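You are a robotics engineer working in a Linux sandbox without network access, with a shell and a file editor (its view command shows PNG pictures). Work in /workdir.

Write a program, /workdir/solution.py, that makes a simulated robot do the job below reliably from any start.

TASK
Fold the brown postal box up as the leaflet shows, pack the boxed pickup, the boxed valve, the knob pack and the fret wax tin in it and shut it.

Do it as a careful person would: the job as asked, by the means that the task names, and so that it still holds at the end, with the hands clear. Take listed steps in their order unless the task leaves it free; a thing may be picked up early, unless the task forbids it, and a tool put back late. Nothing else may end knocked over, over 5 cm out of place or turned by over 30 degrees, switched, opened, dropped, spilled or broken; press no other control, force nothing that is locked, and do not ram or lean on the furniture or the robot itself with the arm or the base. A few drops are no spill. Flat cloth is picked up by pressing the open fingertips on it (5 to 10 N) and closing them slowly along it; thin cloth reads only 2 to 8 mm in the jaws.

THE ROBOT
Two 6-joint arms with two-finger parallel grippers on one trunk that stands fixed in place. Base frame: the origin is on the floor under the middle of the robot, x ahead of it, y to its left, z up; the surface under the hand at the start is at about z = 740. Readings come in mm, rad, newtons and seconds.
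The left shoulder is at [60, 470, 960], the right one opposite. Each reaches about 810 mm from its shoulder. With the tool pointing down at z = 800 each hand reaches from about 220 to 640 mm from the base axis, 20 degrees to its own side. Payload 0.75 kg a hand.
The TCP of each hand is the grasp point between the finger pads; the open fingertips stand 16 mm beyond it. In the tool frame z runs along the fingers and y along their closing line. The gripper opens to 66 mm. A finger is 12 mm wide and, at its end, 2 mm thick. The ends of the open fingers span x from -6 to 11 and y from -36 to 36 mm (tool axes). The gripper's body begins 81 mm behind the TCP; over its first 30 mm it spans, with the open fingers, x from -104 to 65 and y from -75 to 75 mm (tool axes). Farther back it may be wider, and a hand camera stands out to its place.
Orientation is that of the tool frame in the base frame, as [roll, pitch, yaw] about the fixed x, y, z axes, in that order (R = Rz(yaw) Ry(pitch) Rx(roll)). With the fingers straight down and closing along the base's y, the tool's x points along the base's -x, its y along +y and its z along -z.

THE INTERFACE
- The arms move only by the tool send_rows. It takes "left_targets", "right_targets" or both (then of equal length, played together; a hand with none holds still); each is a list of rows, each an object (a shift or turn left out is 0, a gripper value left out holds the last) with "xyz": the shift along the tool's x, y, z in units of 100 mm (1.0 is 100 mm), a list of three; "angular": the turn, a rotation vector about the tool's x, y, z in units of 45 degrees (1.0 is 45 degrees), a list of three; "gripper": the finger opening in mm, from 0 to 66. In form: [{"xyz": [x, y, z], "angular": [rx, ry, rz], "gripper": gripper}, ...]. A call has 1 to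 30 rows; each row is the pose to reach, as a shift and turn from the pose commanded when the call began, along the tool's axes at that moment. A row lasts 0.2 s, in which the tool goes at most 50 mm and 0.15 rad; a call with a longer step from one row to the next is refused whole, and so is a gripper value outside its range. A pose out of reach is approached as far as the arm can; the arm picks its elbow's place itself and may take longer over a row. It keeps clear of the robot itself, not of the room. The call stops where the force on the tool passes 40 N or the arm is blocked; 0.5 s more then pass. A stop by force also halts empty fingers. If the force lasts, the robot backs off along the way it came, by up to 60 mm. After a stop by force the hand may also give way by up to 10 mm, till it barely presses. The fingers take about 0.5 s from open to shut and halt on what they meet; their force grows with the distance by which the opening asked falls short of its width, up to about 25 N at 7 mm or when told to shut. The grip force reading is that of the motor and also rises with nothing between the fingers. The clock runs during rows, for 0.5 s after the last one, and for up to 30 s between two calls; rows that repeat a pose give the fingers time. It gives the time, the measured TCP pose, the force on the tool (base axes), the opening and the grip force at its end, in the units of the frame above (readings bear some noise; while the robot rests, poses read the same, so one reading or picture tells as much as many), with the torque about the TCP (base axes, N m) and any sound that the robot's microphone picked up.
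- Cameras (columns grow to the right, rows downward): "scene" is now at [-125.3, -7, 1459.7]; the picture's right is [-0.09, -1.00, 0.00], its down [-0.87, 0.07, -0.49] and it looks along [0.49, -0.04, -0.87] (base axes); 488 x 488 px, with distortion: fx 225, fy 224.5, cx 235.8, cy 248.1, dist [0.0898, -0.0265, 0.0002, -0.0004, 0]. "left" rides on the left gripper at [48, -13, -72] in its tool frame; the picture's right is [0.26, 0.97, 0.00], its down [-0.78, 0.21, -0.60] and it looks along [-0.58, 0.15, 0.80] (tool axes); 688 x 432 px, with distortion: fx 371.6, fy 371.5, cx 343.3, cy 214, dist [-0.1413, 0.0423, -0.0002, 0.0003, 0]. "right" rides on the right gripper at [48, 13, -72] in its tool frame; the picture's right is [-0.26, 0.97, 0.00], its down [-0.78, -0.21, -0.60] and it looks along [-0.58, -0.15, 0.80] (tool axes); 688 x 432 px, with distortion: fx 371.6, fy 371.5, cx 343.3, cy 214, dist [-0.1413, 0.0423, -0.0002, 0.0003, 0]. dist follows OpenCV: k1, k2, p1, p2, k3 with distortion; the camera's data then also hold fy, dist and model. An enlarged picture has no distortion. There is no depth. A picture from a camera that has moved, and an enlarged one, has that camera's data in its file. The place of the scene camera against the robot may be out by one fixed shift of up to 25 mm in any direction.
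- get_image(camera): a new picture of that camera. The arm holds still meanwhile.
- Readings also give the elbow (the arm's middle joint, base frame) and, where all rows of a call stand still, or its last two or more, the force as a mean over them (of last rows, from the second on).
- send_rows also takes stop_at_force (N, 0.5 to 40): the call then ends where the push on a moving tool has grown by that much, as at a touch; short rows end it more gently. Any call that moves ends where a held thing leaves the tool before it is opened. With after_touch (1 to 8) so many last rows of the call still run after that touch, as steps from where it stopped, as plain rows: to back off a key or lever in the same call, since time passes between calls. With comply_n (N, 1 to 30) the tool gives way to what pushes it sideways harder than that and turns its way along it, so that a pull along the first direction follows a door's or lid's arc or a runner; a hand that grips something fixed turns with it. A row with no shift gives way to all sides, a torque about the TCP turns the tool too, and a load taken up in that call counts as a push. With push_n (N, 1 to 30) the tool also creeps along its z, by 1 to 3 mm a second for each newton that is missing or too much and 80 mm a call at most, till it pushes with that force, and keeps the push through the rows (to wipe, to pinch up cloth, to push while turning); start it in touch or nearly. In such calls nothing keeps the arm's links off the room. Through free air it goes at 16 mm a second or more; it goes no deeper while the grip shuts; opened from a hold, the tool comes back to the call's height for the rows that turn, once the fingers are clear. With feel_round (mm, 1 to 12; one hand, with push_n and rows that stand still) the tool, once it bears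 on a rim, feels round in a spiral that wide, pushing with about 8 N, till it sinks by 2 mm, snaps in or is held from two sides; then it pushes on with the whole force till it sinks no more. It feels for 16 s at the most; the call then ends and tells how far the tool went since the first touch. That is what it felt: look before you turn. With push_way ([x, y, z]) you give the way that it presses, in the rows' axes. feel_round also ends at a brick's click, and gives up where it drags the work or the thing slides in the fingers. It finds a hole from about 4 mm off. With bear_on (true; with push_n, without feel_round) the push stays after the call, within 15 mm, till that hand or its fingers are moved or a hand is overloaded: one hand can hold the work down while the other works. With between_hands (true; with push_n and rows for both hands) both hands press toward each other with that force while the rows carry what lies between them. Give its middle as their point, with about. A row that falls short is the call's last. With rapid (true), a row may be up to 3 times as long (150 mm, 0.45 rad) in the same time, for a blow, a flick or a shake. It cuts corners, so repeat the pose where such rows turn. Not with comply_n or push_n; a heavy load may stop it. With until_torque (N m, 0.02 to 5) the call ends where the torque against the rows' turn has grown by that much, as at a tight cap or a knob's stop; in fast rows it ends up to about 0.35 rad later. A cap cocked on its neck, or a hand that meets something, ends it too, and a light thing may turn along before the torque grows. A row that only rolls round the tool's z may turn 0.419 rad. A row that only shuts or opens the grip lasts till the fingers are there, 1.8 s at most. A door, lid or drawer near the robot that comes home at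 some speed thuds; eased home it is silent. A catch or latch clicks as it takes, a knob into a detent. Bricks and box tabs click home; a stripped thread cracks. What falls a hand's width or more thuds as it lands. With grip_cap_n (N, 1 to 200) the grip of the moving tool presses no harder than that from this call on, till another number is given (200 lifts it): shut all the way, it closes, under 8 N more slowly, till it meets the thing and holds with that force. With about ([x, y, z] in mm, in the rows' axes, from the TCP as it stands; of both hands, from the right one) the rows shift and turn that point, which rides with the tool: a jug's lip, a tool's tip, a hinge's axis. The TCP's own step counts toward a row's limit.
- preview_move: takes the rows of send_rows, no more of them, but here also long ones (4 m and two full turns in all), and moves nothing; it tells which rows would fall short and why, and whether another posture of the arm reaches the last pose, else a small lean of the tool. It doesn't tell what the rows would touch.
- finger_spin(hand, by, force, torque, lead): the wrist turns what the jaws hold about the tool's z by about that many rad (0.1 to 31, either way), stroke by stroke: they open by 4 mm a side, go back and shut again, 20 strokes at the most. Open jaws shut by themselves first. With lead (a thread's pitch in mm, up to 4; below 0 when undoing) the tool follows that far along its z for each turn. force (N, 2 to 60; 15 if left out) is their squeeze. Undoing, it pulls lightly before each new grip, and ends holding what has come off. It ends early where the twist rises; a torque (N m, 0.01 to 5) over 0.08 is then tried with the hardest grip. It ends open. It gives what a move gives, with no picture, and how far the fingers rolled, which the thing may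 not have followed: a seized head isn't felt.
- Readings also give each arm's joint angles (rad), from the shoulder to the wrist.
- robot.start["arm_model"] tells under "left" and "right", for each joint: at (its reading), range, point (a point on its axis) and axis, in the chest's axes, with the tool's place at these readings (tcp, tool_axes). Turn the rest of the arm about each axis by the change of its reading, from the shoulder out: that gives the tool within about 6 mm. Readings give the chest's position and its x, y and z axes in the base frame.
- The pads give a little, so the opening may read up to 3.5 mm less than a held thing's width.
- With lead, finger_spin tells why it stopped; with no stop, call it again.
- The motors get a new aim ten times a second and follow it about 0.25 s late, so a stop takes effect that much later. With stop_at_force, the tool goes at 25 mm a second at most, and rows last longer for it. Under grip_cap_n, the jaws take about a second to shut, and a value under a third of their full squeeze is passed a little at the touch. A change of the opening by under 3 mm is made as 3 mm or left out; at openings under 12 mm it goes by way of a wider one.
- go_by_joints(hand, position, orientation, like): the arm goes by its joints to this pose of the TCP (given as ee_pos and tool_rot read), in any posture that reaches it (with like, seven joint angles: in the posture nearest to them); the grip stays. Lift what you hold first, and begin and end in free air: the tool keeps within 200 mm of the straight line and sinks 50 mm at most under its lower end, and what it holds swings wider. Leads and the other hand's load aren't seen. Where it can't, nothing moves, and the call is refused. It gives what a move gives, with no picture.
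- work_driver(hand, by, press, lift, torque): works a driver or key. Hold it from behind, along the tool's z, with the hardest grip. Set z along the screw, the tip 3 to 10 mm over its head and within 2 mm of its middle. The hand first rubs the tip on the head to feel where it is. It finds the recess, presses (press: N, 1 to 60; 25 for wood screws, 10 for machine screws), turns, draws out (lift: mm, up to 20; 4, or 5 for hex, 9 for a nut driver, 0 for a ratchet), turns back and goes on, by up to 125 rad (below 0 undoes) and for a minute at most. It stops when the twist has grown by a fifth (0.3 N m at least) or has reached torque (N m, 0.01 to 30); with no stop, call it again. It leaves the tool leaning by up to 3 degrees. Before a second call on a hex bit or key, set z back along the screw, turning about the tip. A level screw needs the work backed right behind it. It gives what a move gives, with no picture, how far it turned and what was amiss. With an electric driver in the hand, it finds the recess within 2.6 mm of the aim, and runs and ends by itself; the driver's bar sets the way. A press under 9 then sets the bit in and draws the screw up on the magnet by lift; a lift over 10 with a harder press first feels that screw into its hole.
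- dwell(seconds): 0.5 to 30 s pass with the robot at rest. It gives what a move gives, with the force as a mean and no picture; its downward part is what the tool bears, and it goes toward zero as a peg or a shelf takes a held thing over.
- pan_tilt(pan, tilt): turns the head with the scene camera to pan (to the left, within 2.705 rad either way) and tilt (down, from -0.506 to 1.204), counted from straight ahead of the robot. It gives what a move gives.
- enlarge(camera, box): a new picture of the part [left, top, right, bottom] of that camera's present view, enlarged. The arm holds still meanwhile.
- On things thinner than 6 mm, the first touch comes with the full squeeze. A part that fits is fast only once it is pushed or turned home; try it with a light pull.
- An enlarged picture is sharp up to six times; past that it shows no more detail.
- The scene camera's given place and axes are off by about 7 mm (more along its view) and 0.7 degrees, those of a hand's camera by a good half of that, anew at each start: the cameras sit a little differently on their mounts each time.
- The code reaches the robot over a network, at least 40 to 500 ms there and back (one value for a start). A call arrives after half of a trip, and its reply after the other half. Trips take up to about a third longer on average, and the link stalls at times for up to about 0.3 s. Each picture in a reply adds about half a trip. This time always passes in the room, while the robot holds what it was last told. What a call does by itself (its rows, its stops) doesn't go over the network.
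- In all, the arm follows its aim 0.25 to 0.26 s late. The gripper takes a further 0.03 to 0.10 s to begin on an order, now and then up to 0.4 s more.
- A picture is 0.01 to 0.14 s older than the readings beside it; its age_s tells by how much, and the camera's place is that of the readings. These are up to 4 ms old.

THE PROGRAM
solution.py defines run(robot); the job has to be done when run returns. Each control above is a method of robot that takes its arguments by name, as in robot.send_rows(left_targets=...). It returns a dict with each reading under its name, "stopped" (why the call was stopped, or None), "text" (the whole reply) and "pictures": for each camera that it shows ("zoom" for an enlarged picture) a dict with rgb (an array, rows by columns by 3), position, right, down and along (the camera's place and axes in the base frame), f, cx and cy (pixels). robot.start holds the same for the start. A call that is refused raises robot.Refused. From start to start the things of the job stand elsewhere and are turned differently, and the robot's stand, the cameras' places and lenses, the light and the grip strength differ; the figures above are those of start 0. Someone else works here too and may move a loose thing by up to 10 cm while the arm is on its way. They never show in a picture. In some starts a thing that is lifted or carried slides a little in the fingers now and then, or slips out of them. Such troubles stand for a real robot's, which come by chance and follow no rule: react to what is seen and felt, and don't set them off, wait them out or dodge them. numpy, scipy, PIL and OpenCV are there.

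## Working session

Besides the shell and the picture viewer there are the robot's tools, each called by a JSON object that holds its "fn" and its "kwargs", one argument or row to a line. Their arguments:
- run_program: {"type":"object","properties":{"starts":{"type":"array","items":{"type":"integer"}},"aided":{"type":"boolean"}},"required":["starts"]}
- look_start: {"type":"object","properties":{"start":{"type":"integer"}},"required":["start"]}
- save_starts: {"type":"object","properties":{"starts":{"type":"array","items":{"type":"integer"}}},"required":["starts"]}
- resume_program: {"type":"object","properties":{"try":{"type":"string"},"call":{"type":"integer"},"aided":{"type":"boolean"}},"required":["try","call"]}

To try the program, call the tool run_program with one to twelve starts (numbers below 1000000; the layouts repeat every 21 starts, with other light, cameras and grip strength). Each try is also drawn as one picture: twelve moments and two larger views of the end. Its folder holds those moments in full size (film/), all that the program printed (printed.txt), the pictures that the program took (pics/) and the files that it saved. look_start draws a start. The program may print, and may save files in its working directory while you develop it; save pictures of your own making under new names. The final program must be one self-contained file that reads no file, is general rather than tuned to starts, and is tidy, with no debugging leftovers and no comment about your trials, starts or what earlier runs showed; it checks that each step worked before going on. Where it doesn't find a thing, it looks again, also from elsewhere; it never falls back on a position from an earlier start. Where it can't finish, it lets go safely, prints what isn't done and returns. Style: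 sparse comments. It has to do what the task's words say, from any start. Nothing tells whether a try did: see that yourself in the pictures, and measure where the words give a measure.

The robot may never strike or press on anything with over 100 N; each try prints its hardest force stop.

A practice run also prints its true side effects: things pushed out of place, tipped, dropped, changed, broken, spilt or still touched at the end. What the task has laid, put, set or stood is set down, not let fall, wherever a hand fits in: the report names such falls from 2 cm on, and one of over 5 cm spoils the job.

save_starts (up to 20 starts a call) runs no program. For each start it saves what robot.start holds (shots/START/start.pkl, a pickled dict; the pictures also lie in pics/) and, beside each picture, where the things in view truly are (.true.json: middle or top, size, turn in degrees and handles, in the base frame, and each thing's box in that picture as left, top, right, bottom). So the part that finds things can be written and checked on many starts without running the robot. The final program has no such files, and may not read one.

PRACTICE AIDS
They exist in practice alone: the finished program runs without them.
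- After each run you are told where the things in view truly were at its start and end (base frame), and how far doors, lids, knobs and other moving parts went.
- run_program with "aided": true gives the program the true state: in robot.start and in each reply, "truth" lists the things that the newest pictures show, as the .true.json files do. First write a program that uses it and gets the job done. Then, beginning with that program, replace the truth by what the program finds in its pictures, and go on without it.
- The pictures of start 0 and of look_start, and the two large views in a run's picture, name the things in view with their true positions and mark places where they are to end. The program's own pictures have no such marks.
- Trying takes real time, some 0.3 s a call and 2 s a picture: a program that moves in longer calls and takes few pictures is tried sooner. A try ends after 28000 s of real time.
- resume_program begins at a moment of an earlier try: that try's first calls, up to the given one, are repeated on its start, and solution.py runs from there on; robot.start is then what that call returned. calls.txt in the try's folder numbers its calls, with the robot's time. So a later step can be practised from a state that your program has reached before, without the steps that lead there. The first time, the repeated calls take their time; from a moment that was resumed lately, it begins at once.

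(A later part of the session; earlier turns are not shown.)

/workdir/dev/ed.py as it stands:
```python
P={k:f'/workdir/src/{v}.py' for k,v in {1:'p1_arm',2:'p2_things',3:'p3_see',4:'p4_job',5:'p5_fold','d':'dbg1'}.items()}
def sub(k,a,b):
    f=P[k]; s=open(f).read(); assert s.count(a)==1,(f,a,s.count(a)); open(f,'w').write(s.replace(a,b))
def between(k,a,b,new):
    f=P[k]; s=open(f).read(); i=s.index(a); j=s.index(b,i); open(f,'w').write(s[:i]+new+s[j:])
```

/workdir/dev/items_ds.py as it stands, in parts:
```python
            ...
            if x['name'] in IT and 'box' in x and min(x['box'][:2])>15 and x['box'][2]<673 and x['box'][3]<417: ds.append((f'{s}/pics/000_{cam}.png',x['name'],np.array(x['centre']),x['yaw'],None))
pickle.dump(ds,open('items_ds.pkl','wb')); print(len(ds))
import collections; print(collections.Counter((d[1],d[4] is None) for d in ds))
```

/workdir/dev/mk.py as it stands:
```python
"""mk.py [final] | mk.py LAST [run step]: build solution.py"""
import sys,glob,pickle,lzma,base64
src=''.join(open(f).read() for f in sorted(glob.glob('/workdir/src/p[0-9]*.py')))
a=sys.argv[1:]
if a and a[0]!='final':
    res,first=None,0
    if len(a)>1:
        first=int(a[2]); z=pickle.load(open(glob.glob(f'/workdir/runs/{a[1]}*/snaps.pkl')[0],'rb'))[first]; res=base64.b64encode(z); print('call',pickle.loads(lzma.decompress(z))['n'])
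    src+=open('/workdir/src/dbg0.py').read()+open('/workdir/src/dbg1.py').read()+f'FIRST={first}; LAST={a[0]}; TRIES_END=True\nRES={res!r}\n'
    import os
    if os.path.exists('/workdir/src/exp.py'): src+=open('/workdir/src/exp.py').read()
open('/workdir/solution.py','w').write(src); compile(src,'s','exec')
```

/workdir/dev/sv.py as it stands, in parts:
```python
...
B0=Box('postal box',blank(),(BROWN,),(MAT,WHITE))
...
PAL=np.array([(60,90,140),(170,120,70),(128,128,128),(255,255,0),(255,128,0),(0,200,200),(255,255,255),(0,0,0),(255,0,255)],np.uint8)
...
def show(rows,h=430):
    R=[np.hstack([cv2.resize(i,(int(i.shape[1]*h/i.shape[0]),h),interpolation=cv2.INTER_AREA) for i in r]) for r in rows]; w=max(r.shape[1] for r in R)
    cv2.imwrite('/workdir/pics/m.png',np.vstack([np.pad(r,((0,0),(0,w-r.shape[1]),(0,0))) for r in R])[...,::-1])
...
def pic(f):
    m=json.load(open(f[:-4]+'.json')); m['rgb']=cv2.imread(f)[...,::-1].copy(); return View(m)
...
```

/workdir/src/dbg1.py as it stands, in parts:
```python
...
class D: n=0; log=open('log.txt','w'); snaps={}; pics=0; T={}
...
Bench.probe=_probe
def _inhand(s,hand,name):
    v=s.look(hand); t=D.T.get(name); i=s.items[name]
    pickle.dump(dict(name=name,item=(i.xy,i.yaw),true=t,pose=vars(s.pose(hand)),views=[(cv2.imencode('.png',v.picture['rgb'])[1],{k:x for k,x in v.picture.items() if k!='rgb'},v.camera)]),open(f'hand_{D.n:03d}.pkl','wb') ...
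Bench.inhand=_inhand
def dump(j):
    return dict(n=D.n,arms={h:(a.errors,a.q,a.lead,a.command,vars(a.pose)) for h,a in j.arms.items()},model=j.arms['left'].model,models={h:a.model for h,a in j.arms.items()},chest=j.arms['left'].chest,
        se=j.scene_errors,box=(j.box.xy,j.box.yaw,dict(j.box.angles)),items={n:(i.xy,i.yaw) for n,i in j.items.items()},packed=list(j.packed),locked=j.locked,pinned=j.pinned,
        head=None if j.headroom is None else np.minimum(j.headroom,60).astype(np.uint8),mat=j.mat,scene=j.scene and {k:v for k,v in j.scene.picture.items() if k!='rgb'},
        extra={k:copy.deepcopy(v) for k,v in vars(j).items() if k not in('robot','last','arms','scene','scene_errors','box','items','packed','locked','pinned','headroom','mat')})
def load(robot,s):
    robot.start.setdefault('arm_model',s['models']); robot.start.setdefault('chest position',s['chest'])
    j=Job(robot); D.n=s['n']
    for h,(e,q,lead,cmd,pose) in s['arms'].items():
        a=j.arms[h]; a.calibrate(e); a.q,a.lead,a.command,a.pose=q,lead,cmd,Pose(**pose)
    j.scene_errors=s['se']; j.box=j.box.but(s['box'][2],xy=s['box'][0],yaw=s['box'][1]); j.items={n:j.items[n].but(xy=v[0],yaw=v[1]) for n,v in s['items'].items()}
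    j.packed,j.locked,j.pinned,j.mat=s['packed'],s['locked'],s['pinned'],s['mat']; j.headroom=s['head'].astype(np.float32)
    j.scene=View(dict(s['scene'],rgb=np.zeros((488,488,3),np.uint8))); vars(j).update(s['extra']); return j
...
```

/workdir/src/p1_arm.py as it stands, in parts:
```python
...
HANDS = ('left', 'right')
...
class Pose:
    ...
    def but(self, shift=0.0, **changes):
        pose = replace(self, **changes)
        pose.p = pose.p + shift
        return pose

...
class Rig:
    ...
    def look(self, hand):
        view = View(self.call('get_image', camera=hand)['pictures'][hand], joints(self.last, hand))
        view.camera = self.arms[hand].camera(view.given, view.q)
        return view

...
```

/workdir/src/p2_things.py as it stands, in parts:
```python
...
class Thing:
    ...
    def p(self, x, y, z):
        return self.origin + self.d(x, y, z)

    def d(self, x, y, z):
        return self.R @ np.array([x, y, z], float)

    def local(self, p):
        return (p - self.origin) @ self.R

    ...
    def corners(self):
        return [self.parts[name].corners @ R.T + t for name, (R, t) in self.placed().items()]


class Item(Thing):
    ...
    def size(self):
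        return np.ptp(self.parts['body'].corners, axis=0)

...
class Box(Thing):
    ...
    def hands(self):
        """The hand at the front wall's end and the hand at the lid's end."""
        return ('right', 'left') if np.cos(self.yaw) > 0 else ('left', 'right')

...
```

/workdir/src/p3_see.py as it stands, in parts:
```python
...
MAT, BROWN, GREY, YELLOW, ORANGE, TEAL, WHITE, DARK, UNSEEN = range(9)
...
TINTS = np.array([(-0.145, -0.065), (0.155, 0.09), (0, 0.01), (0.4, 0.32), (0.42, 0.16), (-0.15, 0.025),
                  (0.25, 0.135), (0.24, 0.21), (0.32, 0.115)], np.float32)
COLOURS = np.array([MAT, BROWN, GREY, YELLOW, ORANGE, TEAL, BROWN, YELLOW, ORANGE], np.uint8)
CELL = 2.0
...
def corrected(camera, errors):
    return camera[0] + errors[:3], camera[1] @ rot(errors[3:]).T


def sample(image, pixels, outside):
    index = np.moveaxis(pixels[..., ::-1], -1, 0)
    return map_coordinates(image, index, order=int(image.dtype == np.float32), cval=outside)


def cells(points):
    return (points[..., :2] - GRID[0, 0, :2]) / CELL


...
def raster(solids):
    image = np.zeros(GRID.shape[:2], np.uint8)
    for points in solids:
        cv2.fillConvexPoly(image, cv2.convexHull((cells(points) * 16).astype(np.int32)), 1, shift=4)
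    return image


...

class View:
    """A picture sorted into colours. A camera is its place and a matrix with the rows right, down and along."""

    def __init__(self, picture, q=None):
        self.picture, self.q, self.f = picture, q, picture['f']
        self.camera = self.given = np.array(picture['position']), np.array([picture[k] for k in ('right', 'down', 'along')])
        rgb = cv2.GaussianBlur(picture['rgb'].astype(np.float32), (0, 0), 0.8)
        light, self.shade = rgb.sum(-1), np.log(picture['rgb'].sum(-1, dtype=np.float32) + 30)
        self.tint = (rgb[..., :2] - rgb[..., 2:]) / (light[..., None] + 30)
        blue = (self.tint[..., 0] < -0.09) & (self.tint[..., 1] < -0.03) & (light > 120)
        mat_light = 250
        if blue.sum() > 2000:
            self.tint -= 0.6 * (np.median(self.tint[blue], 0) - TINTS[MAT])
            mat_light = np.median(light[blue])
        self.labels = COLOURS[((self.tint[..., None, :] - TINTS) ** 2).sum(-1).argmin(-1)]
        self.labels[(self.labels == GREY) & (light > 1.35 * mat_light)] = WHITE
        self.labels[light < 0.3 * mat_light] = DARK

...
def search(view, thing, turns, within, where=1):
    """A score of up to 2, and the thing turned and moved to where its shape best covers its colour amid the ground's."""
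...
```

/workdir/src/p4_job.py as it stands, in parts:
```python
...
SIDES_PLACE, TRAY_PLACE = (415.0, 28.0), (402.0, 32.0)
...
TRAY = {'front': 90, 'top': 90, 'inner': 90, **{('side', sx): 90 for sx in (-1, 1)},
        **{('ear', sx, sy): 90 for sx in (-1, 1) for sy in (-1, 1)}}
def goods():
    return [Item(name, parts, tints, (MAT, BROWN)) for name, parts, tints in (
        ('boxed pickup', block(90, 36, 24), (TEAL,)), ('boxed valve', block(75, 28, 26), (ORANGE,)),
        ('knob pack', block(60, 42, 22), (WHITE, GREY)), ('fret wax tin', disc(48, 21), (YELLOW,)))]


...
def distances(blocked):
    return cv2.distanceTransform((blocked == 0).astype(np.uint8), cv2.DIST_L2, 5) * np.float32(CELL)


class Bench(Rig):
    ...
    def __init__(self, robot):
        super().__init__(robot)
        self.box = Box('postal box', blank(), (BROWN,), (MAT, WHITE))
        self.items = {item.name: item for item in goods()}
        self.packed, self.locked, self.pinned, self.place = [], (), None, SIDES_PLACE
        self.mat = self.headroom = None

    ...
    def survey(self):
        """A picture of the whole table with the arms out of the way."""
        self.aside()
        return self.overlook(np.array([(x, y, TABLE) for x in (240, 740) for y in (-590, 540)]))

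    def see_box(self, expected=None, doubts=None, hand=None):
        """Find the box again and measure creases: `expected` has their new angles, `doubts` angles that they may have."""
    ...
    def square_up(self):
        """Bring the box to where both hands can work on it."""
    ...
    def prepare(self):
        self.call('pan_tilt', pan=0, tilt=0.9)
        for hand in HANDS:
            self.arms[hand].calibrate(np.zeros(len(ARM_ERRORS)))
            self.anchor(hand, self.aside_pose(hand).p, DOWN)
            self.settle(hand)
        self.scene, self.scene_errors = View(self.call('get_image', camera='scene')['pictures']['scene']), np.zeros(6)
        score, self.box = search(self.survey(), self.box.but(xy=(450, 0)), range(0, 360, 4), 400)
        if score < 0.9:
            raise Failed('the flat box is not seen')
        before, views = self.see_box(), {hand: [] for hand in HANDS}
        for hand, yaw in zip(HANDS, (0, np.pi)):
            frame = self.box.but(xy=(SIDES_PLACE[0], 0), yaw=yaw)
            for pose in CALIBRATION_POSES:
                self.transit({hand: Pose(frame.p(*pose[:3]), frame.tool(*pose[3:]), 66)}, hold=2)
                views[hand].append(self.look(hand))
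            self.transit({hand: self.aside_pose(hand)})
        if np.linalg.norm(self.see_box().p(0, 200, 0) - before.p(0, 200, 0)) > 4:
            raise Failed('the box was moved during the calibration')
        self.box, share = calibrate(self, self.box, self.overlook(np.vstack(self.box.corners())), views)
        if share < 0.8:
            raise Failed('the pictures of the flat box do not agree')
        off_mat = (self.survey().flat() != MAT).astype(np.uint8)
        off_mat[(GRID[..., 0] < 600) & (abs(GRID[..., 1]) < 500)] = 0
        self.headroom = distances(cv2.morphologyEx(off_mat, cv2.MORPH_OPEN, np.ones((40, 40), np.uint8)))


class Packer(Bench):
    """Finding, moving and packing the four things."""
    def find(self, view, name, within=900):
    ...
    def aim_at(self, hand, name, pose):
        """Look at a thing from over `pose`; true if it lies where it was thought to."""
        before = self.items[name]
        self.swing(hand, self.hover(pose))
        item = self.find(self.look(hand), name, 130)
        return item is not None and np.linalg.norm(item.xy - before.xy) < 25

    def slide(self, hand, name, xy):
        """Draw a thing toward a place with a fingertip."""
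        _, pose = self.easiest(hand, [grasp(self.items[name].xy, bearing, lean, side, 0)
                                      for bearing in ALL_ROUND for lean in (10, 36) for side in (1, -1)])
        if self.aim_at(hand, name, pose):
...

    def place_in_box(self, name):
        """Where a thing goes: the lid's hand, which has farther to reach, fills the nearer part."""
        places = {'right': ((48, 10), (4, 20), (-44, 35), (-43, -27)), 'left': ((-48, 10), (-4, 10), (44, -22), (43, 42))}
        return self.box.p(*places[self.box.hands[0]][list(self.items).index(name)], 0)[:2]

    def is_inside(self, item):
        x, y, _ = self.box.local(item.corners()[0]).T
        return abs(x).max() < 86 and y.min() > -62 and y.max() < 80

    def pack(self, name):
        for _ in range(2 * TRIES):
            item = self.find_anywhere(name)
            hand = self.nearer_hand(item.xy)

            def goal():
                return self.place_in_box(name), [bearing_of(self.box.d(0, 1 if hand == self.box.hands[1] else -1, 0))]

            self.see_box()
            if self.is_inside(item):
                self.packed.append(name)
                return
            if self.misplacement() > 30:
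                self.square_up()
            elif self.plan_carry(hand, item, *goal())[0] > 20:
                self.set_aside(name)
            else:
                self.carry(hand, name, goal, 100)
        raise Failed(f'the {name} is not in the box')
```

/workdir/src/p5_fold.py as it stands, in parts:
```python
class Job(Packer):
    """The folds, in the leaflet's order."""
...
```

View /workdir/pics/m.png

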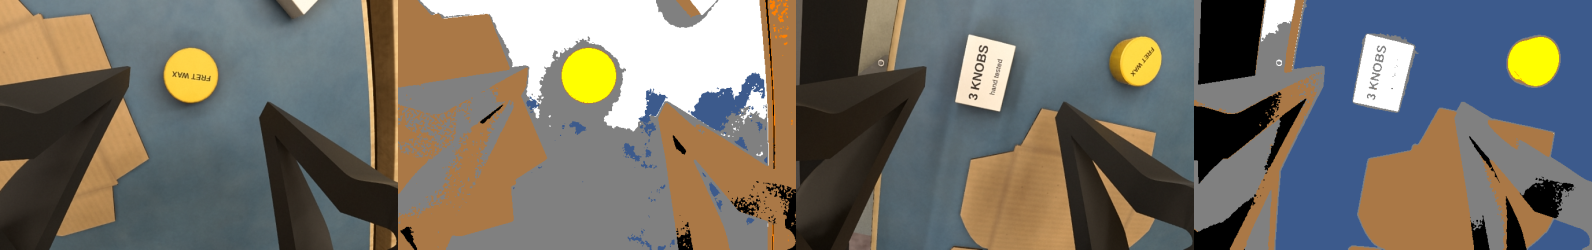

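```bash
cd /workdir/dev; cp ../src/p3_see.py /tmp/p3_old.py; python3 - <<'E'
from ed import *
between(3,"        blue = (self.tint[..., 0] < -0.09)","        self.labels[(self.labels == GREY)",'''        mat_tint, mat_light = mat_colour(self.tint[::3, ::3].reshape(-1, 2), light[::3, ::3].ravel())
        cast = 0.6 * (mat_tint - TINTS[MAT])
        self.tint -= cast
        tints = np.vstack([mat_tint - cast, TINTS[1:]])
        self.labels = COLOURS[((self.tint[..., None, :] - tints) ** 2).sum(-1).argmin(-1)]
''')
sub(3,"class View:",'''def mat_colour(tint, light):
    """The tint and brightness of the mat among these pixels: the commonest colour near the bluest."""
    blue = (tint[:, 0] < -0.04) & (tint[:, 1] < tint[:, 0] / 8) & (light > 120)
    if blue.sum() < 200:
        return TINTS[MAT], 250
    middle = tint[blue][np.argsort(tint[blue].sum(1))[blue.sum() // 5]]
    for _ in range(4):
        near = blue & (np.abs(tint - middle).max(1) < 0.04)
        middle = np.median(tint[near], 0)
    return middle, np.median(light[near])


class View:''')
s=open(P[3]).read().replace("cast = 0.6 * (mat_tint","tinge = 0.6 * (mat_tint").replace("self.tint -= cast","self.tint -= tinge").replace("mat_tint - cast","mat_tint - tinge"); open(P[3],'w').write(s)
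E
cat > lab_ev.py <<'E'
from sv import *
import os
G=dict(globals()); exec(open('/tmp/p3_old.py').read(),G); Old=G['View']
fs=sorted(glob.glob('/workdir/shots/*/pics/000_*.png'))
for run in sorted(glob.glob('/workdir/runs/048_*')+glob.glob('/workdir/runs/05*')):
    P=sorted(glob.glob(run+'/pics/*t.png')); fs+=P[2:22:5]+P[22:70:3]+sorted(glob.glob(run+'/pics/*m.png'))[::20]
res=[]
for f in fs:
    v=pic(f); o=Old(v.picture); rgb=cv2.GaussianBlur(v.picture['rgb'].astype(np.float32),(0,0),0.8); L=rgb.sum(-1); T=(rgb[...,:2]-rgb[...,2:])/(L[...,None]+30)
    m,l=mat_colour(T[::3,::3].reshape(-1,2),L[::3,::3].ravel())
    res.append((round(float(np.mean((v.labels==MAT)!=(o.labels==MAT))),3),f[9:],(m*100).round(1),int(l),round(float(np.mean(v.labels==MAT)),2)))
pickle.dump(res,open('/tmp/lab.pkl','wb'))
res.sort(key=lambda r:-r[0]); print(len(res)); seen=set(); top=[]
for r in res:
    k=(r[1].split('/')[1],r[1].split('_')[-1])
    if k not in seen: seen.add(k); top.append(r)
print(*top[:9],sep='\n'); M=np.array([r[2] for r in res]); print(np.percentile(M,[0,1,10,50,90,99,100],axis=0).T,np.percentile([r[3] for r in res],[0,1,50,99,100]),np.percentile([r[4] for r in res],[0,1,5,50]))
V=[pic('/workdir/'+r[1]) for r in top[:8]]
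show([[x for v in V[i:i+2] for x in (v.picture['rgb'],PAL[Old(v.picture).labels],PAL[v.labels])] for i in (0,2,4,6)],h=170)
E
time python3 lab_ev.py
```

```text
474
(0.487, 'runs/051_start42/pics/292_left.png', array([-6.1, -1.6], dtype=float32), 377, 0.52)
(0.168, 'shots/15/pics/000_left.png', array([-6.7, -3.3], dtype=float32), 279, 0.29)
(0.083, 'runs/050_start40/pics/532_right.png', array([-6.4, -2. ], dtype=float32), 214, 0.26)
(0.057, 'shots/9/pics/000_scene.png', array([-8.8, -6. ], dtype=float32), 256, 0.21)
(0.032, 'shots/35/pics/000_scene.png', array([-9.4, -4. ], dtype=float32), 253, 0.11)
(0.028, 'shots/37/pics/000_scene.png', array([-10.2,  -3.7], dtype=float32), 229, 0.13)
(0.02, 'runs/051_start42/pics/054_right.png', array([-10.5,  -4.1], dtype=float32), 246, 0.3)
(0.02, 'runs/051_start50/pics/480_left.png', array([-8.9, -3.2], dtype=float32), 274, 0.39)
(0.018, 'shots/30/pics/000_scene.png', array([-9.1, -4.3], dtype=float32), 222, 0.07)
[[-18.5 -17.6 -15.4 -11.5  -8.1  -6.1  -6.1]
 [ -9.8  -8.7  -7.5  -4.9  -3.1  -1.7  -1.6]] [131.  132.  270.  382.7 411. ] [0.1 0.1 0.1 0.3]
real	1m31.788s
user	1m30.236s
sys	0m0.563s
```

View /workdir/pics/m.png

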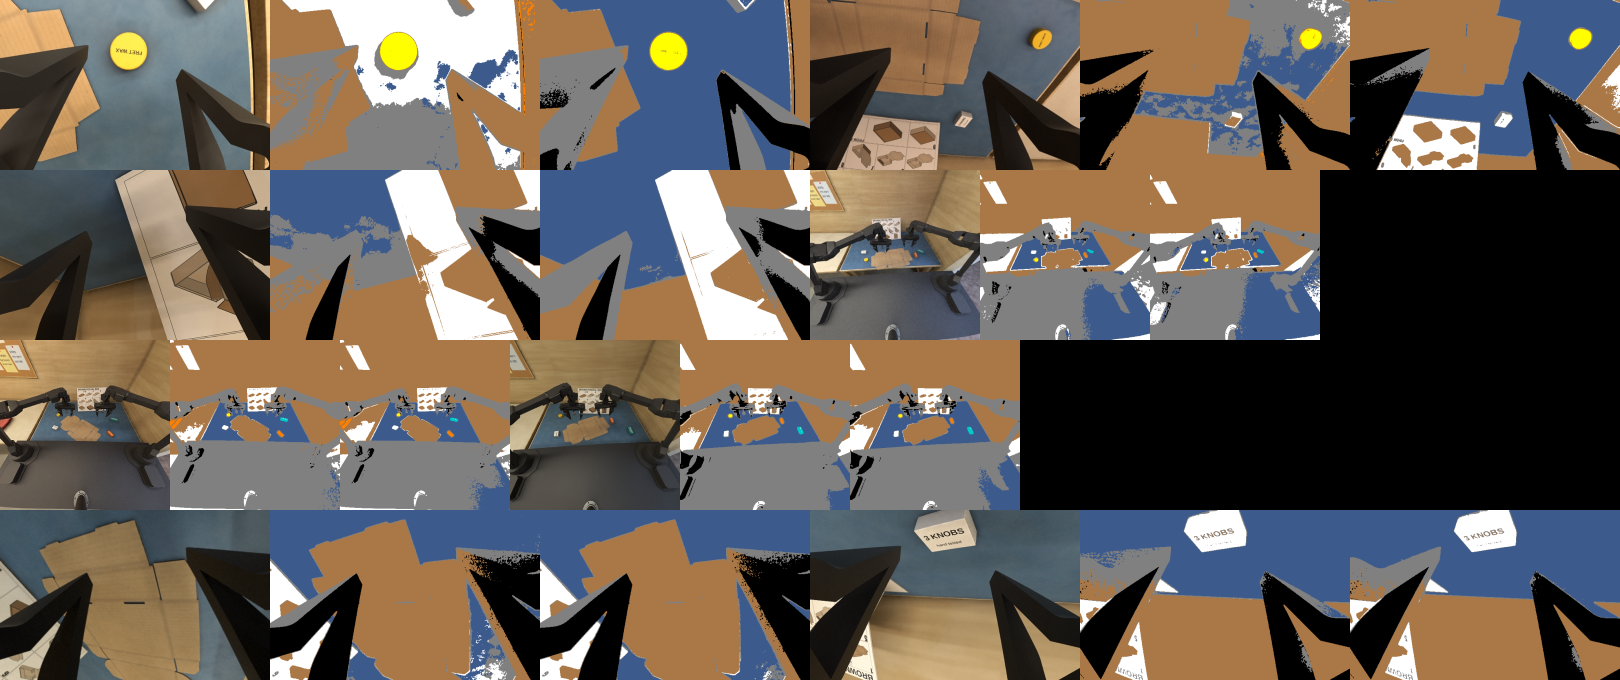

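```bash
cd /workdir/dev; python3 - <<'E'
from ed import *
sub(3,"blue = (tint[:, 0] < -0.04) & (tint[:, 1] < tint[:, 0] / 8) & (light > 120)","blue = (tint[:, 0] < -0.02) & (tint[:, 1] < 0.005) & (light > 90)")
sub(3,"[blue.sum() // 5]]","[blue.sum() // 8]]")
E
python3 items_ds.py | tail -1 >/dev/null; cat > items_aug.py <<'E'
from sv import *
import collections,multiprocessing as mp
IT={i.name:i for i in goods()}
ds=[d for d in pickle.load(open('items_ds.pkl','rb')) if 'shots' not in d[0] and '40/pics/502' not in d[0]]
ds=[d for i,d in enumerate(ds) if d[4] is None or i%3==0]
A={'none':(1,1,1),'warm':(1.05,1,.94),'cool':(.95,1,1.06),'green':(.97,1.03,.97),'mag':(1.02,.97,1.02),'dark':(.7,.7,.7),'bright':(1.2,1.2,1.2)}
def one(d):
    f,name,c,yaw,se=d; m=json.load(open(f[:-4]+'.json')); rgb=cv2.imread(f)[...,::-1]; out=[]
    it=IT[name].but(xy=c[:2],yaw=0 if IT[name].is_round else np.radians(yaw))
    for a,g in A.items():
        v=View(dict(m,rgb=np.clip(rgb*np.array(g),0,255).astype(np.uint8))); v.camera=v.given if se is None else corrected(v.given,se)
        out.append(((name,a),round(search(v,it,(0,),30)[0],2),f[14:-4].replace('/pics','')))
    return out
R=collections.defaultdict(list)
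with mp.Pool(2) as p:
    for o in p.map(one,ds):
        for k,s,f in o: R[k].append((s,f))
for k in sorted(R):
    r=sorted(R[k]); n=sum(a<0.95 for a,_ in r)
    if n or k[1]=='none': print(k,f'{n}/{len(r)}','med',r[len(r)//2][0],*[f'{a} {b}' for a,b in r[:3]],sep=' | ')
E
time OMP_NUM_THREADS=1 python3 items_aug.py
```

```text
('boxed pickup', 'bright') | 1/38 | med | 1.57 | 0.53 051_start48/590_right | 1.04 048_start32/455_right | 1.27 051_start45/452_right
('boxed pickup', 'cool') | 4/38 | med | 1.55 | 0.3 050_start28/474_right | 0.3 050_start37/673_right | 0.41 051_start55/455_right
('boxed pickup', 'green') | 1/38 | med | 1.59 | 0.47 051_start51/432_right | 1.06 048_start32/455_right | 1.28 051_start45/452_right
('boxed pickup', 'mag') | 2/38 | med | 1.58 | 0.33 050_start26/462_right | 0.34 048_start33/075_right | 1.03 048_start32/455_right
('boxed pickup', 'none') | 0/38 | med | 1.59 | 1.04 048_start32/455_right | 1.27 051_start45/452_right | 1.3 047_start36/426_right
('boxed valve', 'none') | 0/43 | med | 1.39 | 1.13 051_start50/458_right | 1.16 047_start36/073_right | 1.23 051_start45/488_right
('fret wax tin', 'none') | 0/47 | med | 1.73 | 1.41 047_start23/100_left | 1.5 047_start23/639_left | 1.51 047_start23/116_zoom
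('knob pack', 'none') | 0/54 | med | 1.81 | 1.3 050_start40/497_zoom | 1.38 047_start23/633_zoom | 1.38 048_start35/555_zoom
real	1m4.579s
user	2m5.330s
sys	0m0.912s
```

```bash
cd /workdir/dev; python3 - <<'E'
from sv import *
A={'none':(1,1,1),'warm':(1.05,1,.94),'cool':(.95,1,1.06),'green':(.97,1.03,.97),'mag':(1.02,.97,1.02),'dark':(.7,.7,.7),'bright':(1.2,1.2,1.2)}
ims=[]
for f,a in (('051_start48/pics/590_right','bright'),('050_start28/pics/474_right','cool'),('051_start51/pics/432_right','green'),('048_start32/pics/455_right','none')):
    f='/workdir/runs/'+f; m=json.load(open(f+'.json')); rgb=np.clip(cv2.imread(f+'.png')[...,::-1]*np.array(A[a]),0,255).astype(np.uint8); v=View(dict(m,rgb=rgb))
    b=cv2.GaussianBlur(rgb.astype(np.float32),(0,0),0.8); L=b.sum(-1); T=(b[...,:2]-b[...,2:])/(L[...,None]+30)
    print(a,mat_colour(T[::3,::3].reshape(-1,2),L[::3,::3].ravel())[0]*100, T[60,335]*100, T[300,335]*100,T[20,150]*100)
    ims+=[rgb,PAL[v.labels]]
show([ims[:4],ims[4:]],h=220)
E
```

```text
bright [-20.9  -0.8] [-21.1  -1.5] [-12.   -6.3] [-13.5  -7.8]
cool [-24.1  -3.5] [-23.4  -3.8] [-18.7 -10.1] [-20.7 -11.8]
green [-24.4   0.1] [0.4 3.7] [-16.8  -6.9] [-14.6  -5.4]
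none [-15.1  -7.2] [0.1 2.6] [1.7 1.5] [-14.3  -6.7]
```

View /workdir/pics/m.png

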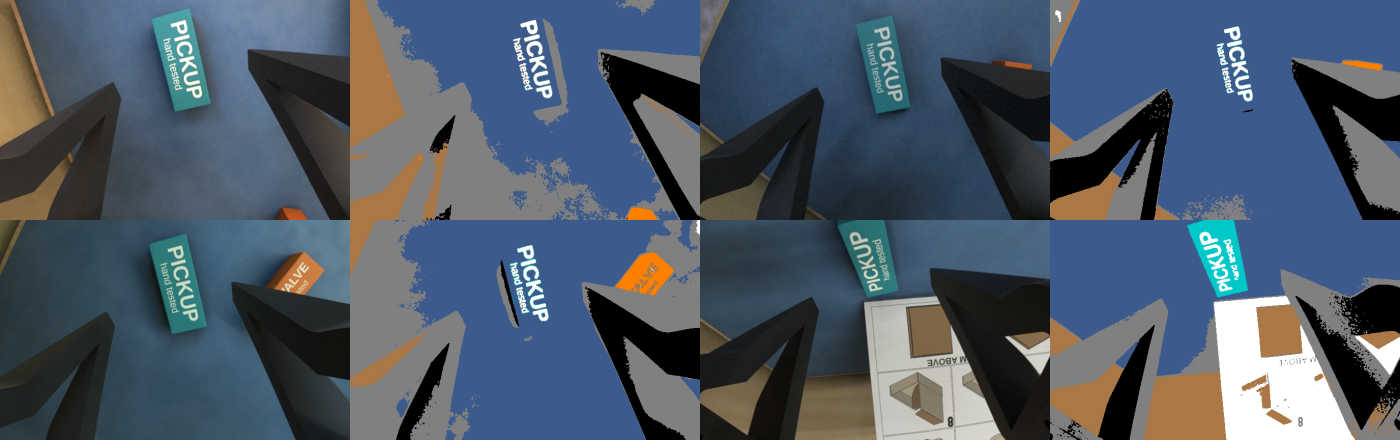

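```bash
cd /workdir/dev; python3 - <<'E'
from ed import *
sub(3,"    middle = tint[blue][np.argsort(tint[blue].sum(1))[blue.sum() // 8]]\n","    middle = np.median(tint[blue & (tint[:, 1] <= np.percentile(tint[blue, 1], 25))], 0)\n")
sub(3,"""        near = blue & (np.abs(tint - middle).max(1) < 0.04)
""","""        off = np.abs(tint - middle).max(1)
        near = blue & (off < off[blue].min() + 0.04)
""")
E
OMP_NUM_THREADS=1 python3 items_aug.py; sed -i 's/^show(.*$//' lab_ev.py; python3 lab_ev.py
```

```text
('boxed pickup', 'cool') | 1/38 | med | 1.56 | 0.84 051_start51/432_right | 1.02 048_start32/455_right | 1.28 047_start33/070_zoom
('boxed pickup', 'none') | 0/38 | med | 1.59 | 1.04 048_start32/455_right | 1.27 051_start45/452_right | 1.3 047_start36/426_right
('boxed valve', 'none') | 0/43 | med | 1.39 | 1.13 051_start50/458_right | 1.16 047_start36/073_right | 1.23 051_start45/488_right
('fret wax tin', 'none') | 0/47 | med | 1.73 | 1.41 047_start23/100_left | 1.5 047_start23/639_left | 1.51 047_start23/116_zoom
('knob pack', 'none') | 0/54 | med | 1.81 | 1.3 050_start40/497_zoom | 1.38 047_start23/633_zoom | 1.38 048_start35/555_zoom
474
(0.487, 'runs/051_start42/pics/292_left.png', array([-6. , -1.6], dtype=float32), 376, 0.52)
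(0.168, 'shots/15/pics/000_left.png', array([-6.7, -3.3], dtype=float32), 278, 0.29)
(0.085, 'runs/050_start40/pics/532_right.png', array([-6. , -1.7], dtype=float32), 202, 0.26)
(0.055, 'shots/9/pics/000_scene.png', array([-8.8, -6. ], dtype=float32), 256, 0.21)
(0.032, 'shots/35/pics/000_scene.png', array([-9.4, -4. ], dtype=float32), 253, 0.11)
(0.029, 'shots/37/pics/000_scene.png', array([-10.1,  -3.7], dtype=float32), 229, 0.13)
(0.02, 'runs/051_start42/pics/054_right.png', array([-10.5,  -4.1], dtype=float32), 246, 0.3)
(0.02, 'runs/051_start50/pics/480_left.png', array([-8.9, -3.2], dtype=float32), 274, 0.39)
(0.018, 'shots/30/pics/000_scene.png', array([-9.1, -4.3], dtype=float32), 222, 0.07)
[[-18.5 -17.6 -15.4 -11.5  -8.1  -6.   -5.7]
 [ -9.8  -8.7  -7.5  -4.9  -3.1  -1.6  -1.6]] [127.  129.  270.  382.7 411. ] [0.1 0.1 0.1 0.3]
```

```bash
cd /workdir/dev; python3 - <<'E'
from ed import *
sub(3,"(0.32, 0.115)], np.float32)","(0.32, 0.115), (-0.22, 0.005)], np.float32)")
sub(3,"BROWN, YELLOW, ORANGE], np.uint8)","BROWN, YELLOW, ORANGE, TEAL], np.uint8)")
between(4,"        before, views = self.see_box(), {hand: [] for hand in HANDS}","        for hand, yaw in zip",'''        before, views = self.see_box(), {hand: [] for hand in HANDS}
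        seen_at = search(self.survey(), before, (0,), 130)[1].xy
''')
sub(4,"if np.linalg.norm(self.see_box().p(0, 200, 0) - before.p(0, 200, 0)) > 4:","if np.linalg.norm(search(self.survey(), before, (0,), 130)[1].xy - seen_at) > 5:")
sub(4,'''        item = self.find(self.look(hand), name, 130)
        return item is not None and np.linalg.norm(item.xy - before.xy) < 25
''','''        item = self.find(self.look(hand), name, 130)
        if item:
            return np.linalg.norm(item.xy - before.xy) < 25
        # If the hand's camera misses a thing twice where the scene camera shows it, the latter is trusted.
        missed_at, self.missed_at = self.missed_at, before.xy
        return missed_at is not None and np.linalg.norm(missed_at - before.xy) < 5
''')
sub(4,"        self.packed, self.locked, self.pinned, self.place = [], (), None, SIDES_PLACE\n        self.mat = self.headroom = None","        self.packed, self.locked, self.pinned, self.place = {}, (), None, SIDES_PLACE\n        self.mat = self.headroom = self.missed_at = None")
between(4,"    def place_in_box(self, name):","    def is_inside",'''    def place_in_box(self, name):
        """A free place for a thing and the fingers. The lid's hand, which has farther to reach, fills the nearer part."""
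        plans = {'right': ((48, 10), (4, 20), (-44, 35), (-43, -27)), 'left': ((-48, 10), (-4, 10), (44, -22), (43, 42))}
        planned = plans[self.box.hands[0]][list(self.items).index(name)]
        length, width = self.items[name].size[:2] / 2
        spots = np.array([(x, y, 0) for x in np.arange(width - 74, 75 - width, 2)
                          for y in np.arange(max(-30, length - 57), min(45, 75 - length), 2)])
        edge = self.items[name].parts['body'].rim[0][:, (1, 0, 2)] * (1 + 4 / width, 1, 0)
        taken = distances(raster([self.box.origin + corners @ self.box.R.T for corners in self.packed.values()]))
        room = sample(taken, cells(self.box.origin + (spots[:, None] + edge) @ self.box.R.T), 0)
        lack = np.maximum(5 - room, 0).sum(1)
        return self.box.p(*spots[np.argmin(5 * lack + np.linalg.norm(spots[:, :2] - planned, axis=1))])[:2]

''')
sub(4,"                self.packed.append(name)\n","                self.packed[name] = self.box.local(item.corners()[0])\n")
sub('d',"packed=list(j.packed)","packed=dict(j.packed)")
sub('d',"j.packed,j.locked,j.pinned,j.mat=s['packed'],","j.packed,j.locked,j.pinned,j.mat=dict(s['packed']),")
s=open(P['d']).read(); i=s.index('def _inhand'); j=s.index('def dump'); open(P['d'],'w').write(s[:i]+s[j:])
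E
python3 - <<'E'
import sys; sys.path.insert(0,'/workdir/dev')
from sv import *
import time
rng=np.random.default_rng(1)
def trial(yaw,drop=None,noise=0):
    j=Job.__new__(Job); j.box=B0.but(TRAY,xy=(402,-30),yaw=yaw); j.items={i.name:i for i in goods()}; j.packed={}; out=[]
    for k,n in enumerate(j.items):
        xy=j.place_in_box(n); it=j.items[n].but(xy=xy+rng.normal(0,noise,2),yaw=yaw+np.pi/2)
        if k==drop:
            while 1:
                it=it.but(xy=j.box.p(rng.uniform(-70,70),rng.uniform(-50,70),0)[:2],yaw=yaw+np.pi/2+rng.normal(0,0.5))
                if j.is_inside(it): break
        t=raster([j.box.origin+c@j.box.R.T for c in j.packed.values()])
        out.append((j.box.local(np.r_[it.xy,740])[:2].round().tolist(),int((raster(it.corners())&t).sum()) if k!=drop else 0)); j.packed[n]=j.box.local(it.corners()[0])
    return out
t=time.time(); print(trial(0)); print(trial(np.pi)); print(time.time()-t)
for _ in range(3): print(trial(0.02,noise=3))
for drop in (0,1,2): print(drop,np.mean([any(o for _,o in trial(0,drop)) for _ in range(30)]))
E
```

```text
[([-56.0, -12.0], 0), ([4.0, 20.0], 0), ([49.0, 35.0], 0), ([46.0, -30.0], 0)]
[([-56.0, -12.0], 0), ([-4.0, 10.0], 0), ([43.0, -23.0], 0), ([44.0, 42.0], 0)]
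0.0617523193359375
[([48.0, 9.0], 0), ([2.0, 20.0], 0), ([-45.0, 34.0], 0), ([-40.0, -25.0], 0)]
[([40.0, 4.0], 0), ([-5.0, 19.0], 0), ([-50.0, 36.0], 0), ([-42.0, -33.0], 0)]
[([47.0, 16.0], 0), ([6.0, 22.0], 0), ([-47.0, 30.0], 0), ([-41.0, -28.0], 0)]
0 0.6666666666666666
1 0.2
2 0.16666666666666666<string>:714: RuntimeWarning: overflow encountered in multiply
```

```bash
cd /workdir/dev; python3 - <<'E'
from ed import *
sub(4,"    return cv2.distanceTransform((blocked == 0).astype(np.uint8), cv2.DIST_L2, 5) * np.float32(CELL)","    return np.minimum(cv2.distanceTransform((blocked == 0).astype(np.uint8), cv2.DIST_L2, 5), 500) * np.float32(CELL)")
E
python3 - <<'E'
import sys; sys.path.insert(0,'/workdir/dev')
from sv import *
for yaw in (0,np.pi):
    j=Job.__new__(Job); j.box=B0.but(TRAY,xy=(402,-30),yaw=yaw); j.items={i.name:i for i in goods()}; j.packed={}
    for n in j.items:
        it=j.items[n].but(xy=j.place_in_box(n),yaw=yaw+np.pi/2); j.packed[n]=j.box.local(it.corners()[0]); print(j.box.local(np.r_[it.xy,740])[:2],end='')
    print()
E
python3 mk.py final; for n in 27 29; do (timeout 280 python3 fake2.py $n > /tmp/f$n.txt 2>&1; grep -vE "\|" /tmp/f$n.txt | tail -3;  grep -E "\|" /tmp/f$n.txt | grep -E "pack|carry" | cut -c1-170 | head -8) & done; wait; grep -n "SEE drag\|STEP\|SEE square" ../runs/051_start60/log.txt | cut -c1-110 | sed -n 1,32p
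```

```text
[48. 10.][ 4.  20.5][-45.  35.][-44. -28.]
[-48.  10.][-4.  10.5][ 43. -23.][44. 42.]
carry fret wax tin [316. 314.] [459. -14.] 1.2 None
The box is folded, packed and shut.
calls 318 rows 2769
   let_go:1052 < carry:1030 < pack:1129 | r.fing-s-:1
   let_go:1052 < carry:1030 < pack:1129 | r.fing-PICKUP:0
   let_go:1052 < carry:1030 < pack:1129 | l.fing-VALVE:0
   let_go:1052 < carry:1030 < pack:1129 | l.fing-s+:-1 l.fing-VALVE:0
carry fret wax tin [376. 438.] [371. -56.] 1.4 None
The box is folded, packed and shut.
calls 324 rows 2834
   let_go:1052 < carry:1030 < pack:1129 | r.fing-s+:1
   let_go:1052 < carry:1030 < pack:1129 | r.fing-PICKUP:0
   slide:997 < set_aside:1078 < pack:1127 | l.cam-leaflet:-4 l.fing-leaflet:-40
   slide:998 < set_aside:1078 < pack:1127 | l.d405-flap:1 l.d405-w+:3 l.fing-leaflet:-49 l.fing-PACK:0 l.cam-leaflet:-12
   lower:1047 < carry:1020 < pack:1129 | l.fing-e-+:1
   let_go:1052 < carry:1030 < pack:1129 | l.fing-s-:1 l.fing-e-+:1 l.fing-VALVE:0
   let_go:1052 < carry:1030 < pack:1129 | l.fing-s-:-1 l.fing-VALVE:0
1:0 ==== STEP 0 find the box and calibrate t=0 cpu=0
18:53 ==== STEP 1 make room t=130 cpu=10
62:93 ==== STEP 2 fold a side up t=199 cpu=18
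65:96 SEE square_up:844<pin:820 [406.2   3. ] 20.8 err[1.3 3. ] 0.1  
74:104 SEE drag:870<square_up:848 [406.2   3. ] 20.8 err[1.2 2.9] 0.0  
78:108 SEE drag:883<square_up:848 [413.6 -24.1] 1.1 err[0.9 3.2] 0.2  
86:116 SEE square_up:844<pin:820 [412.9 -25.7] 1.2 err[1.3 3.1] 0.3  
112:142 ==== STEP 3 fold a side up t=309 cpu=24
117:147 SEE square_up:844<pin:820 [410.5 -31.4] -1.3 err[0.6 3. ] 0.0 s+=87 e+-=-9 e++=-9 
143:173 ==== STEP 4 fold an ear in t=386 cpu=27
148:178 SEE square_up:844<pin:820 [414.4 -31.8] -0.5 err[1.4 2.8] 0.1 s+=87 e+-=-9 e++=-9 s-=92 e--=-31(-28) e
166:197 ==== STEP 5 fold an ear in t=454 cpu=30
178:210 ==== STEP 6 fold an ear in t=499 cpu=31
183:215 SEE square_up:844<pin:820 [415.8 -33.3] -0.6 err[1.  3.2] 0.0 s+=80 e+-=88 e++=-9 s-=84 e--=88(91) e-+
192:223 SEE drag:870<square_up:848 [415.9 -33.3] -0.6 err[1.2 3.1] 0.0 s+=80 e+-=88(90) e++=-9 s-=84 e--=88(91
196:227 SEE drag:883<square_up:848 [395.9 -32.5] -0.4 err[1.1 3.2] 0.2 s+=80 e+-=88(90) e++=-9 s-=84 e--=88(91
198:229 SEE drag:883<square_up:848 [401.  -30.7] -0.5 err[1.3 2.9] 0.2 s+=80(78) e+-=88(90) e++=-9 s-=84 e--=8
206:237 SEE square_up:844<pin:820 [400.7 -30.5] -0.4 err[1.2 3.1] 0.2 s+=80 e+-=88(90) e++=-9 s-=84 e--=88 e-+
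224:256 ==== STEP 7 fold an ear in t=602 cpu=38
236:269 ==== STEP 8 set the sides upright t=646 cpu=39
245:277 ==== STEP 9 roll the front wall over t=663 cpu=40
250:282 SEE square_up:844<pin:820 [401.1 -29.4] -0.4 err[1.2 3.1] 0.2 s+=88 e+-=88 e++=88 s-=88 e--=88 e-+=88 
300:334 ==== STEP 10 raise the back wall t=806 cpu=43
310:343 SEE square_up:844<pin:820 [407.3 -29.3] 0.6 err[1.3 2.4] 0.1  
328:364 ==== STEP 11 fold a wing in t=877 cpu=45
336:373 ==== STEP 12 fold a wing in t=913 cpu=45
344:382 ==== STEP 13 fold the flap in t=952 cpu=46
355:394 ==== STEP 14 pack the boxed pickup t=993 cpu=47
376:419 ==== STEP 15 pack the boxed valve t=1042 cpu=49
395:442 ==== STEP 16 pack the knob pack t=1085 cpu=50
425:476 ==== STEP 17 pack the fret wax tin t=1146 cpu=53
444:499 ==== STEP 18 shut the lid t=1191 cpu=56
```

```bash
cd /workdir/dev; cat > jumps.py <<'E'
import sys,glob,re,numpy as np
for d in sorted(x for a in sys.argv[1:] for x in glob.glob(f'/workdir/runs/{a}*')):
    try: L=open(d+'/log.txt').read().split('\n')
    except OSError: continue
    last={}; moved=False; dragged=False; step=None
    for l in L:
        m=re.match(r'\d+ ==== STEP (\d+)',l)
        if m: step=m[1]
        if re.search(r' m (lower|slide)',l): moved=True
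        if ' m drag' in l: dragged=True
        m=re.match(r'(\d+) FIND (\w+)\S* (boxed pickup|boxed valve|knob pack|fret wax tin) .* true \[(.*)\]',l)
        if m:
            p=np.array(m[4].split(),float)[:2]
            if m[2]=='aim_at': moved=False; cur=m[3]
            if m[3] in last and np.linalg.norm(p-last[m[3]])>6 and not(moved and cur==m[3]): print(d[14:],step,m[1],m[3],last[m[3]],p)
            last[m[3]]=p
        m=re.match(r'(\d+) SEE (\S+) \[(.*?)\] (\S+) err\[(.*?)\]',l)
        if m:
            p=np.array(m[3].split(),float)-np.array(m[5].split(),float)
            if 'box' in last and np.linalg.norm(p-last['box'])>12 and not dragged: print(d[14:],step,m[1],'box',m[2],last['box'].round(),p.round())
            last['box']=p; dragged=False
E
python3 jumps.py 04 05
```

```text
040_start0 1 72 knob pack [282. 264.] [368. 445.]
040_start0 1 89 fret wax tin [428. 317.] [518. 374.]
040_start0 9 305 box square_up:783<pin:764 [435. -35.] [498.  58.]
041_start0 14 372 boxed pickup [ 492. -532.] [486. -24.]
041_start0 14 373 box pack:1004<logged:1452 [438. -33.] [445.  -1.]
042_start0 14 373 boxed pickup [ 492. -532.] [483. -24.]
042_start0 15 394 boxed valve [ 292. -380.] [441. -13.]
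042_start0 16 416 knob pack [368. 445.] [398.   0.]
042_start0 17 443 fret wax tin [518. 374.] [398. -61.]
042_start0 18 495 box shut:1349<logged:1461 [442. -32.] [ 374. -102.]
042_start0 18 498 box square_up:788<pin:769 [ 374. -102.] [442. -30.]
048_start35 14 438 boxed pickup [ 532. -417.] [ 570. -349.]
051_start45 14 410 boxed pickup [ 532. -537.] [ 614. -481.]
051_start60 16 456 knob pack [602. 240.] [550. 302.]
```

```bash
cd /workdir/dev; cat > ../src/exp.py <<'E'
_pack=Packer.pack
def _p(s,name):
    if name=='knob pack' and not hasattr(D,'once'):
        D.once=1; wp=s.work_place
        s.work_place=lambda: wp().but(xy=wp().xy+(40,55),yaw=wp().yaw+0.3)
        try: s.square_up()
        finally: del s.work_place
    _pack(s,name)
Packer.pack=_p
E
python3 mk.py 18 051_start61 14
```

```text
call 375
```

{"fn": "resume_program", "kwargs": {
  "try": "051_start61",
  "call": 375,
  "aided": true
}}

```text
start 61: the program ran to its end; ended at 1242 s after 176 calls; force stops 0; side effects: spares box roll is still touched; picture: runs/052_start61/film.png
truly, at the start (base frame, mm): brown postal box middle [390.0, -38.0, 741.0], turned 9.0 degrees; boxed pickup middle [339.0, -355.0, 752.0], turned -54.0 degrees; brown postal box inside top [390.0, -37.0, 743.0], turned 9.0 degrees; boxed valve middle [447.0, -406.0, 753.0], turned 4.0 degrees; knob pack middle [554.0, 209.0, 751.0], turned -66.0 degrees; fret wax tin middle [512.0, 415.0, 750.0], turned -96.0 degrees; brown postal box inner wall middle [415.0, -204.0, 741.0], turned to -0.0 degrees (shut 90.0, open 0.0); brown postal box wall top middle [411.0, -175.0, 741.0], turned to -0.0 degrees (shut 90.0, open 0.0); brown postal box front wall middle [406.0, -145.0, 741.0], turned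 to -0.0 degrees (shut 90.0, open 0.0); brown postal box lid middle [358.0, 170.0, 741.0], turned to 0.0 degrees (shut 90.0, open 0.0); brown postal box left front ear middle [285.0, -163.0, 741.0], turned to -0.0 degrees (shut 90.0, open 0.0); brown postal box back wall middle [373.0, 69.0, 741.0], turned to -0.0 degrees (shut 90.0, open 0.0); brown postal box left lid wing middle [246.0, 157.0, 741.0], turned to 0.0 degrees (shut 90.0, open 0.0); brown postal box left back ear middle [252.0, 49.0, 741.0], turned to 0.0 degrees (shut 90.0, open 0.0); brown postal box lid flap middle [343.0, 268.0, 741.0], turned to 0.0 degrees (shut 90.0, open 0.0); brown postal box right lid wing middle [468.0, 191.0, 741.0], turned to 0.0 degrees (shut 90.0, open 0.0)
truly, at the end (base frame, mm): brown postal box middle [388.0, -507.0, 876.0], turned -2.0 degrees; boxed pickup middle [433.0, -487.0, 844.0], turned -126.0 degrees; brown postal box inside top [388.0, -505.0, 875.0], turned -2.0 degrees; boxed valve middle [402.0, -409.0, 771.0], turned 87.0 degrees; knob pack middle [345.0, -483.0, 827.0], turned -86.0 degrees; fret wax tin middle [344.0, -494.0, 879.0], turned -4.0 degrees; brown postal box wall top middle [386.0, -470.0, 964.0], turned to 74.1 degrees (shut 90.0, open 0.0); brown postal box inner wall middle [386.0, -494.0, 955.0], turned to 104.8 degrees (shut 90.0, open 0.0); brown postal box front wall middle [386.0, -497.0, 961.0], turned to 89.7 degrees (shut 90.0, open 0.0); brown postal box left side middle [292.0, -478.0, 878.0], turned to 88.8 degrees (shut 90.0, open 0.0); brown postal box left back ear middle [325.0, -462.0, 800.0], turned to 84.4 degrees (shut 90.0, open 0.0); brown postal box right side middle [486.0, -485.0, 885.0], turned to 88.5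 degrees (shut 90.0, open 0.0); brown postal box back wall middle [393.0, -471.0, 778.0], turned to 36.9 degrees (shut 90.0, open 0.0); brown postal box right back ear middle [460.0, -467.0, 804.0], turned to 84.1 degrees (shut 90.0, open 0.0); brown postal box left lid wing middle [303.0, -367.0, 769.0], turned to 85.7 degrees (shut 90.0, open 0.0); brown postal box lid middle [397.0, -375.0, 753.0], turned to 35.6 degrees (shut 90.0, open 0.0)
truly, parts that move: brown postal box inner wall turns from 90 (shut) to 0 (open) degrees: -0 at the start, -0 to 124.8 on the way, 104.8 at the end; brown postal box wall top turns from 90 (shut) to 0 (open) degrees: -0 at the start, -0.1 to 81.4 on the way, 74.1 at the end; brown postal box front wall turns from 90 (shut) to 0 (open) degrees: -0 at the start, -0.1 to 90.6 on the way, 89.7 at the end; brown postal box lid turns from 90 (shut) to 0 (open) degrees: 0 at the start, -2.1 to 74 on the way, 35.6 at the end; brown postal box left front ear turns from 90 (shut) to 0 (open) degrees: -0 at the start, -41.4 to 156.7 on the way, 89.6 at the end; brown postal box back wall turns from 90 (shut) to 0 (open) degrees: -0 at the start, -1.5 to 90.5 on the way, 36.9 at the end; brown postal box left lid wing turns from 90 (shut) to 0 (open) degrees: 0 at the start, -0.1 to 143.6 on the way, 85.7 at the end; brown postal box left back ear turns from 90 (shut) to 0 (open) degrees: 0 at the start, -41.4 to 152.7 on the way, 84.4 at the end
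shut the lid: the box is not seen well
shut the lid: the box is not seen well
shut the lid: the box is not seen well
shut the lid: the box is not seen well
GAVE UP at 18 shut the lid
```

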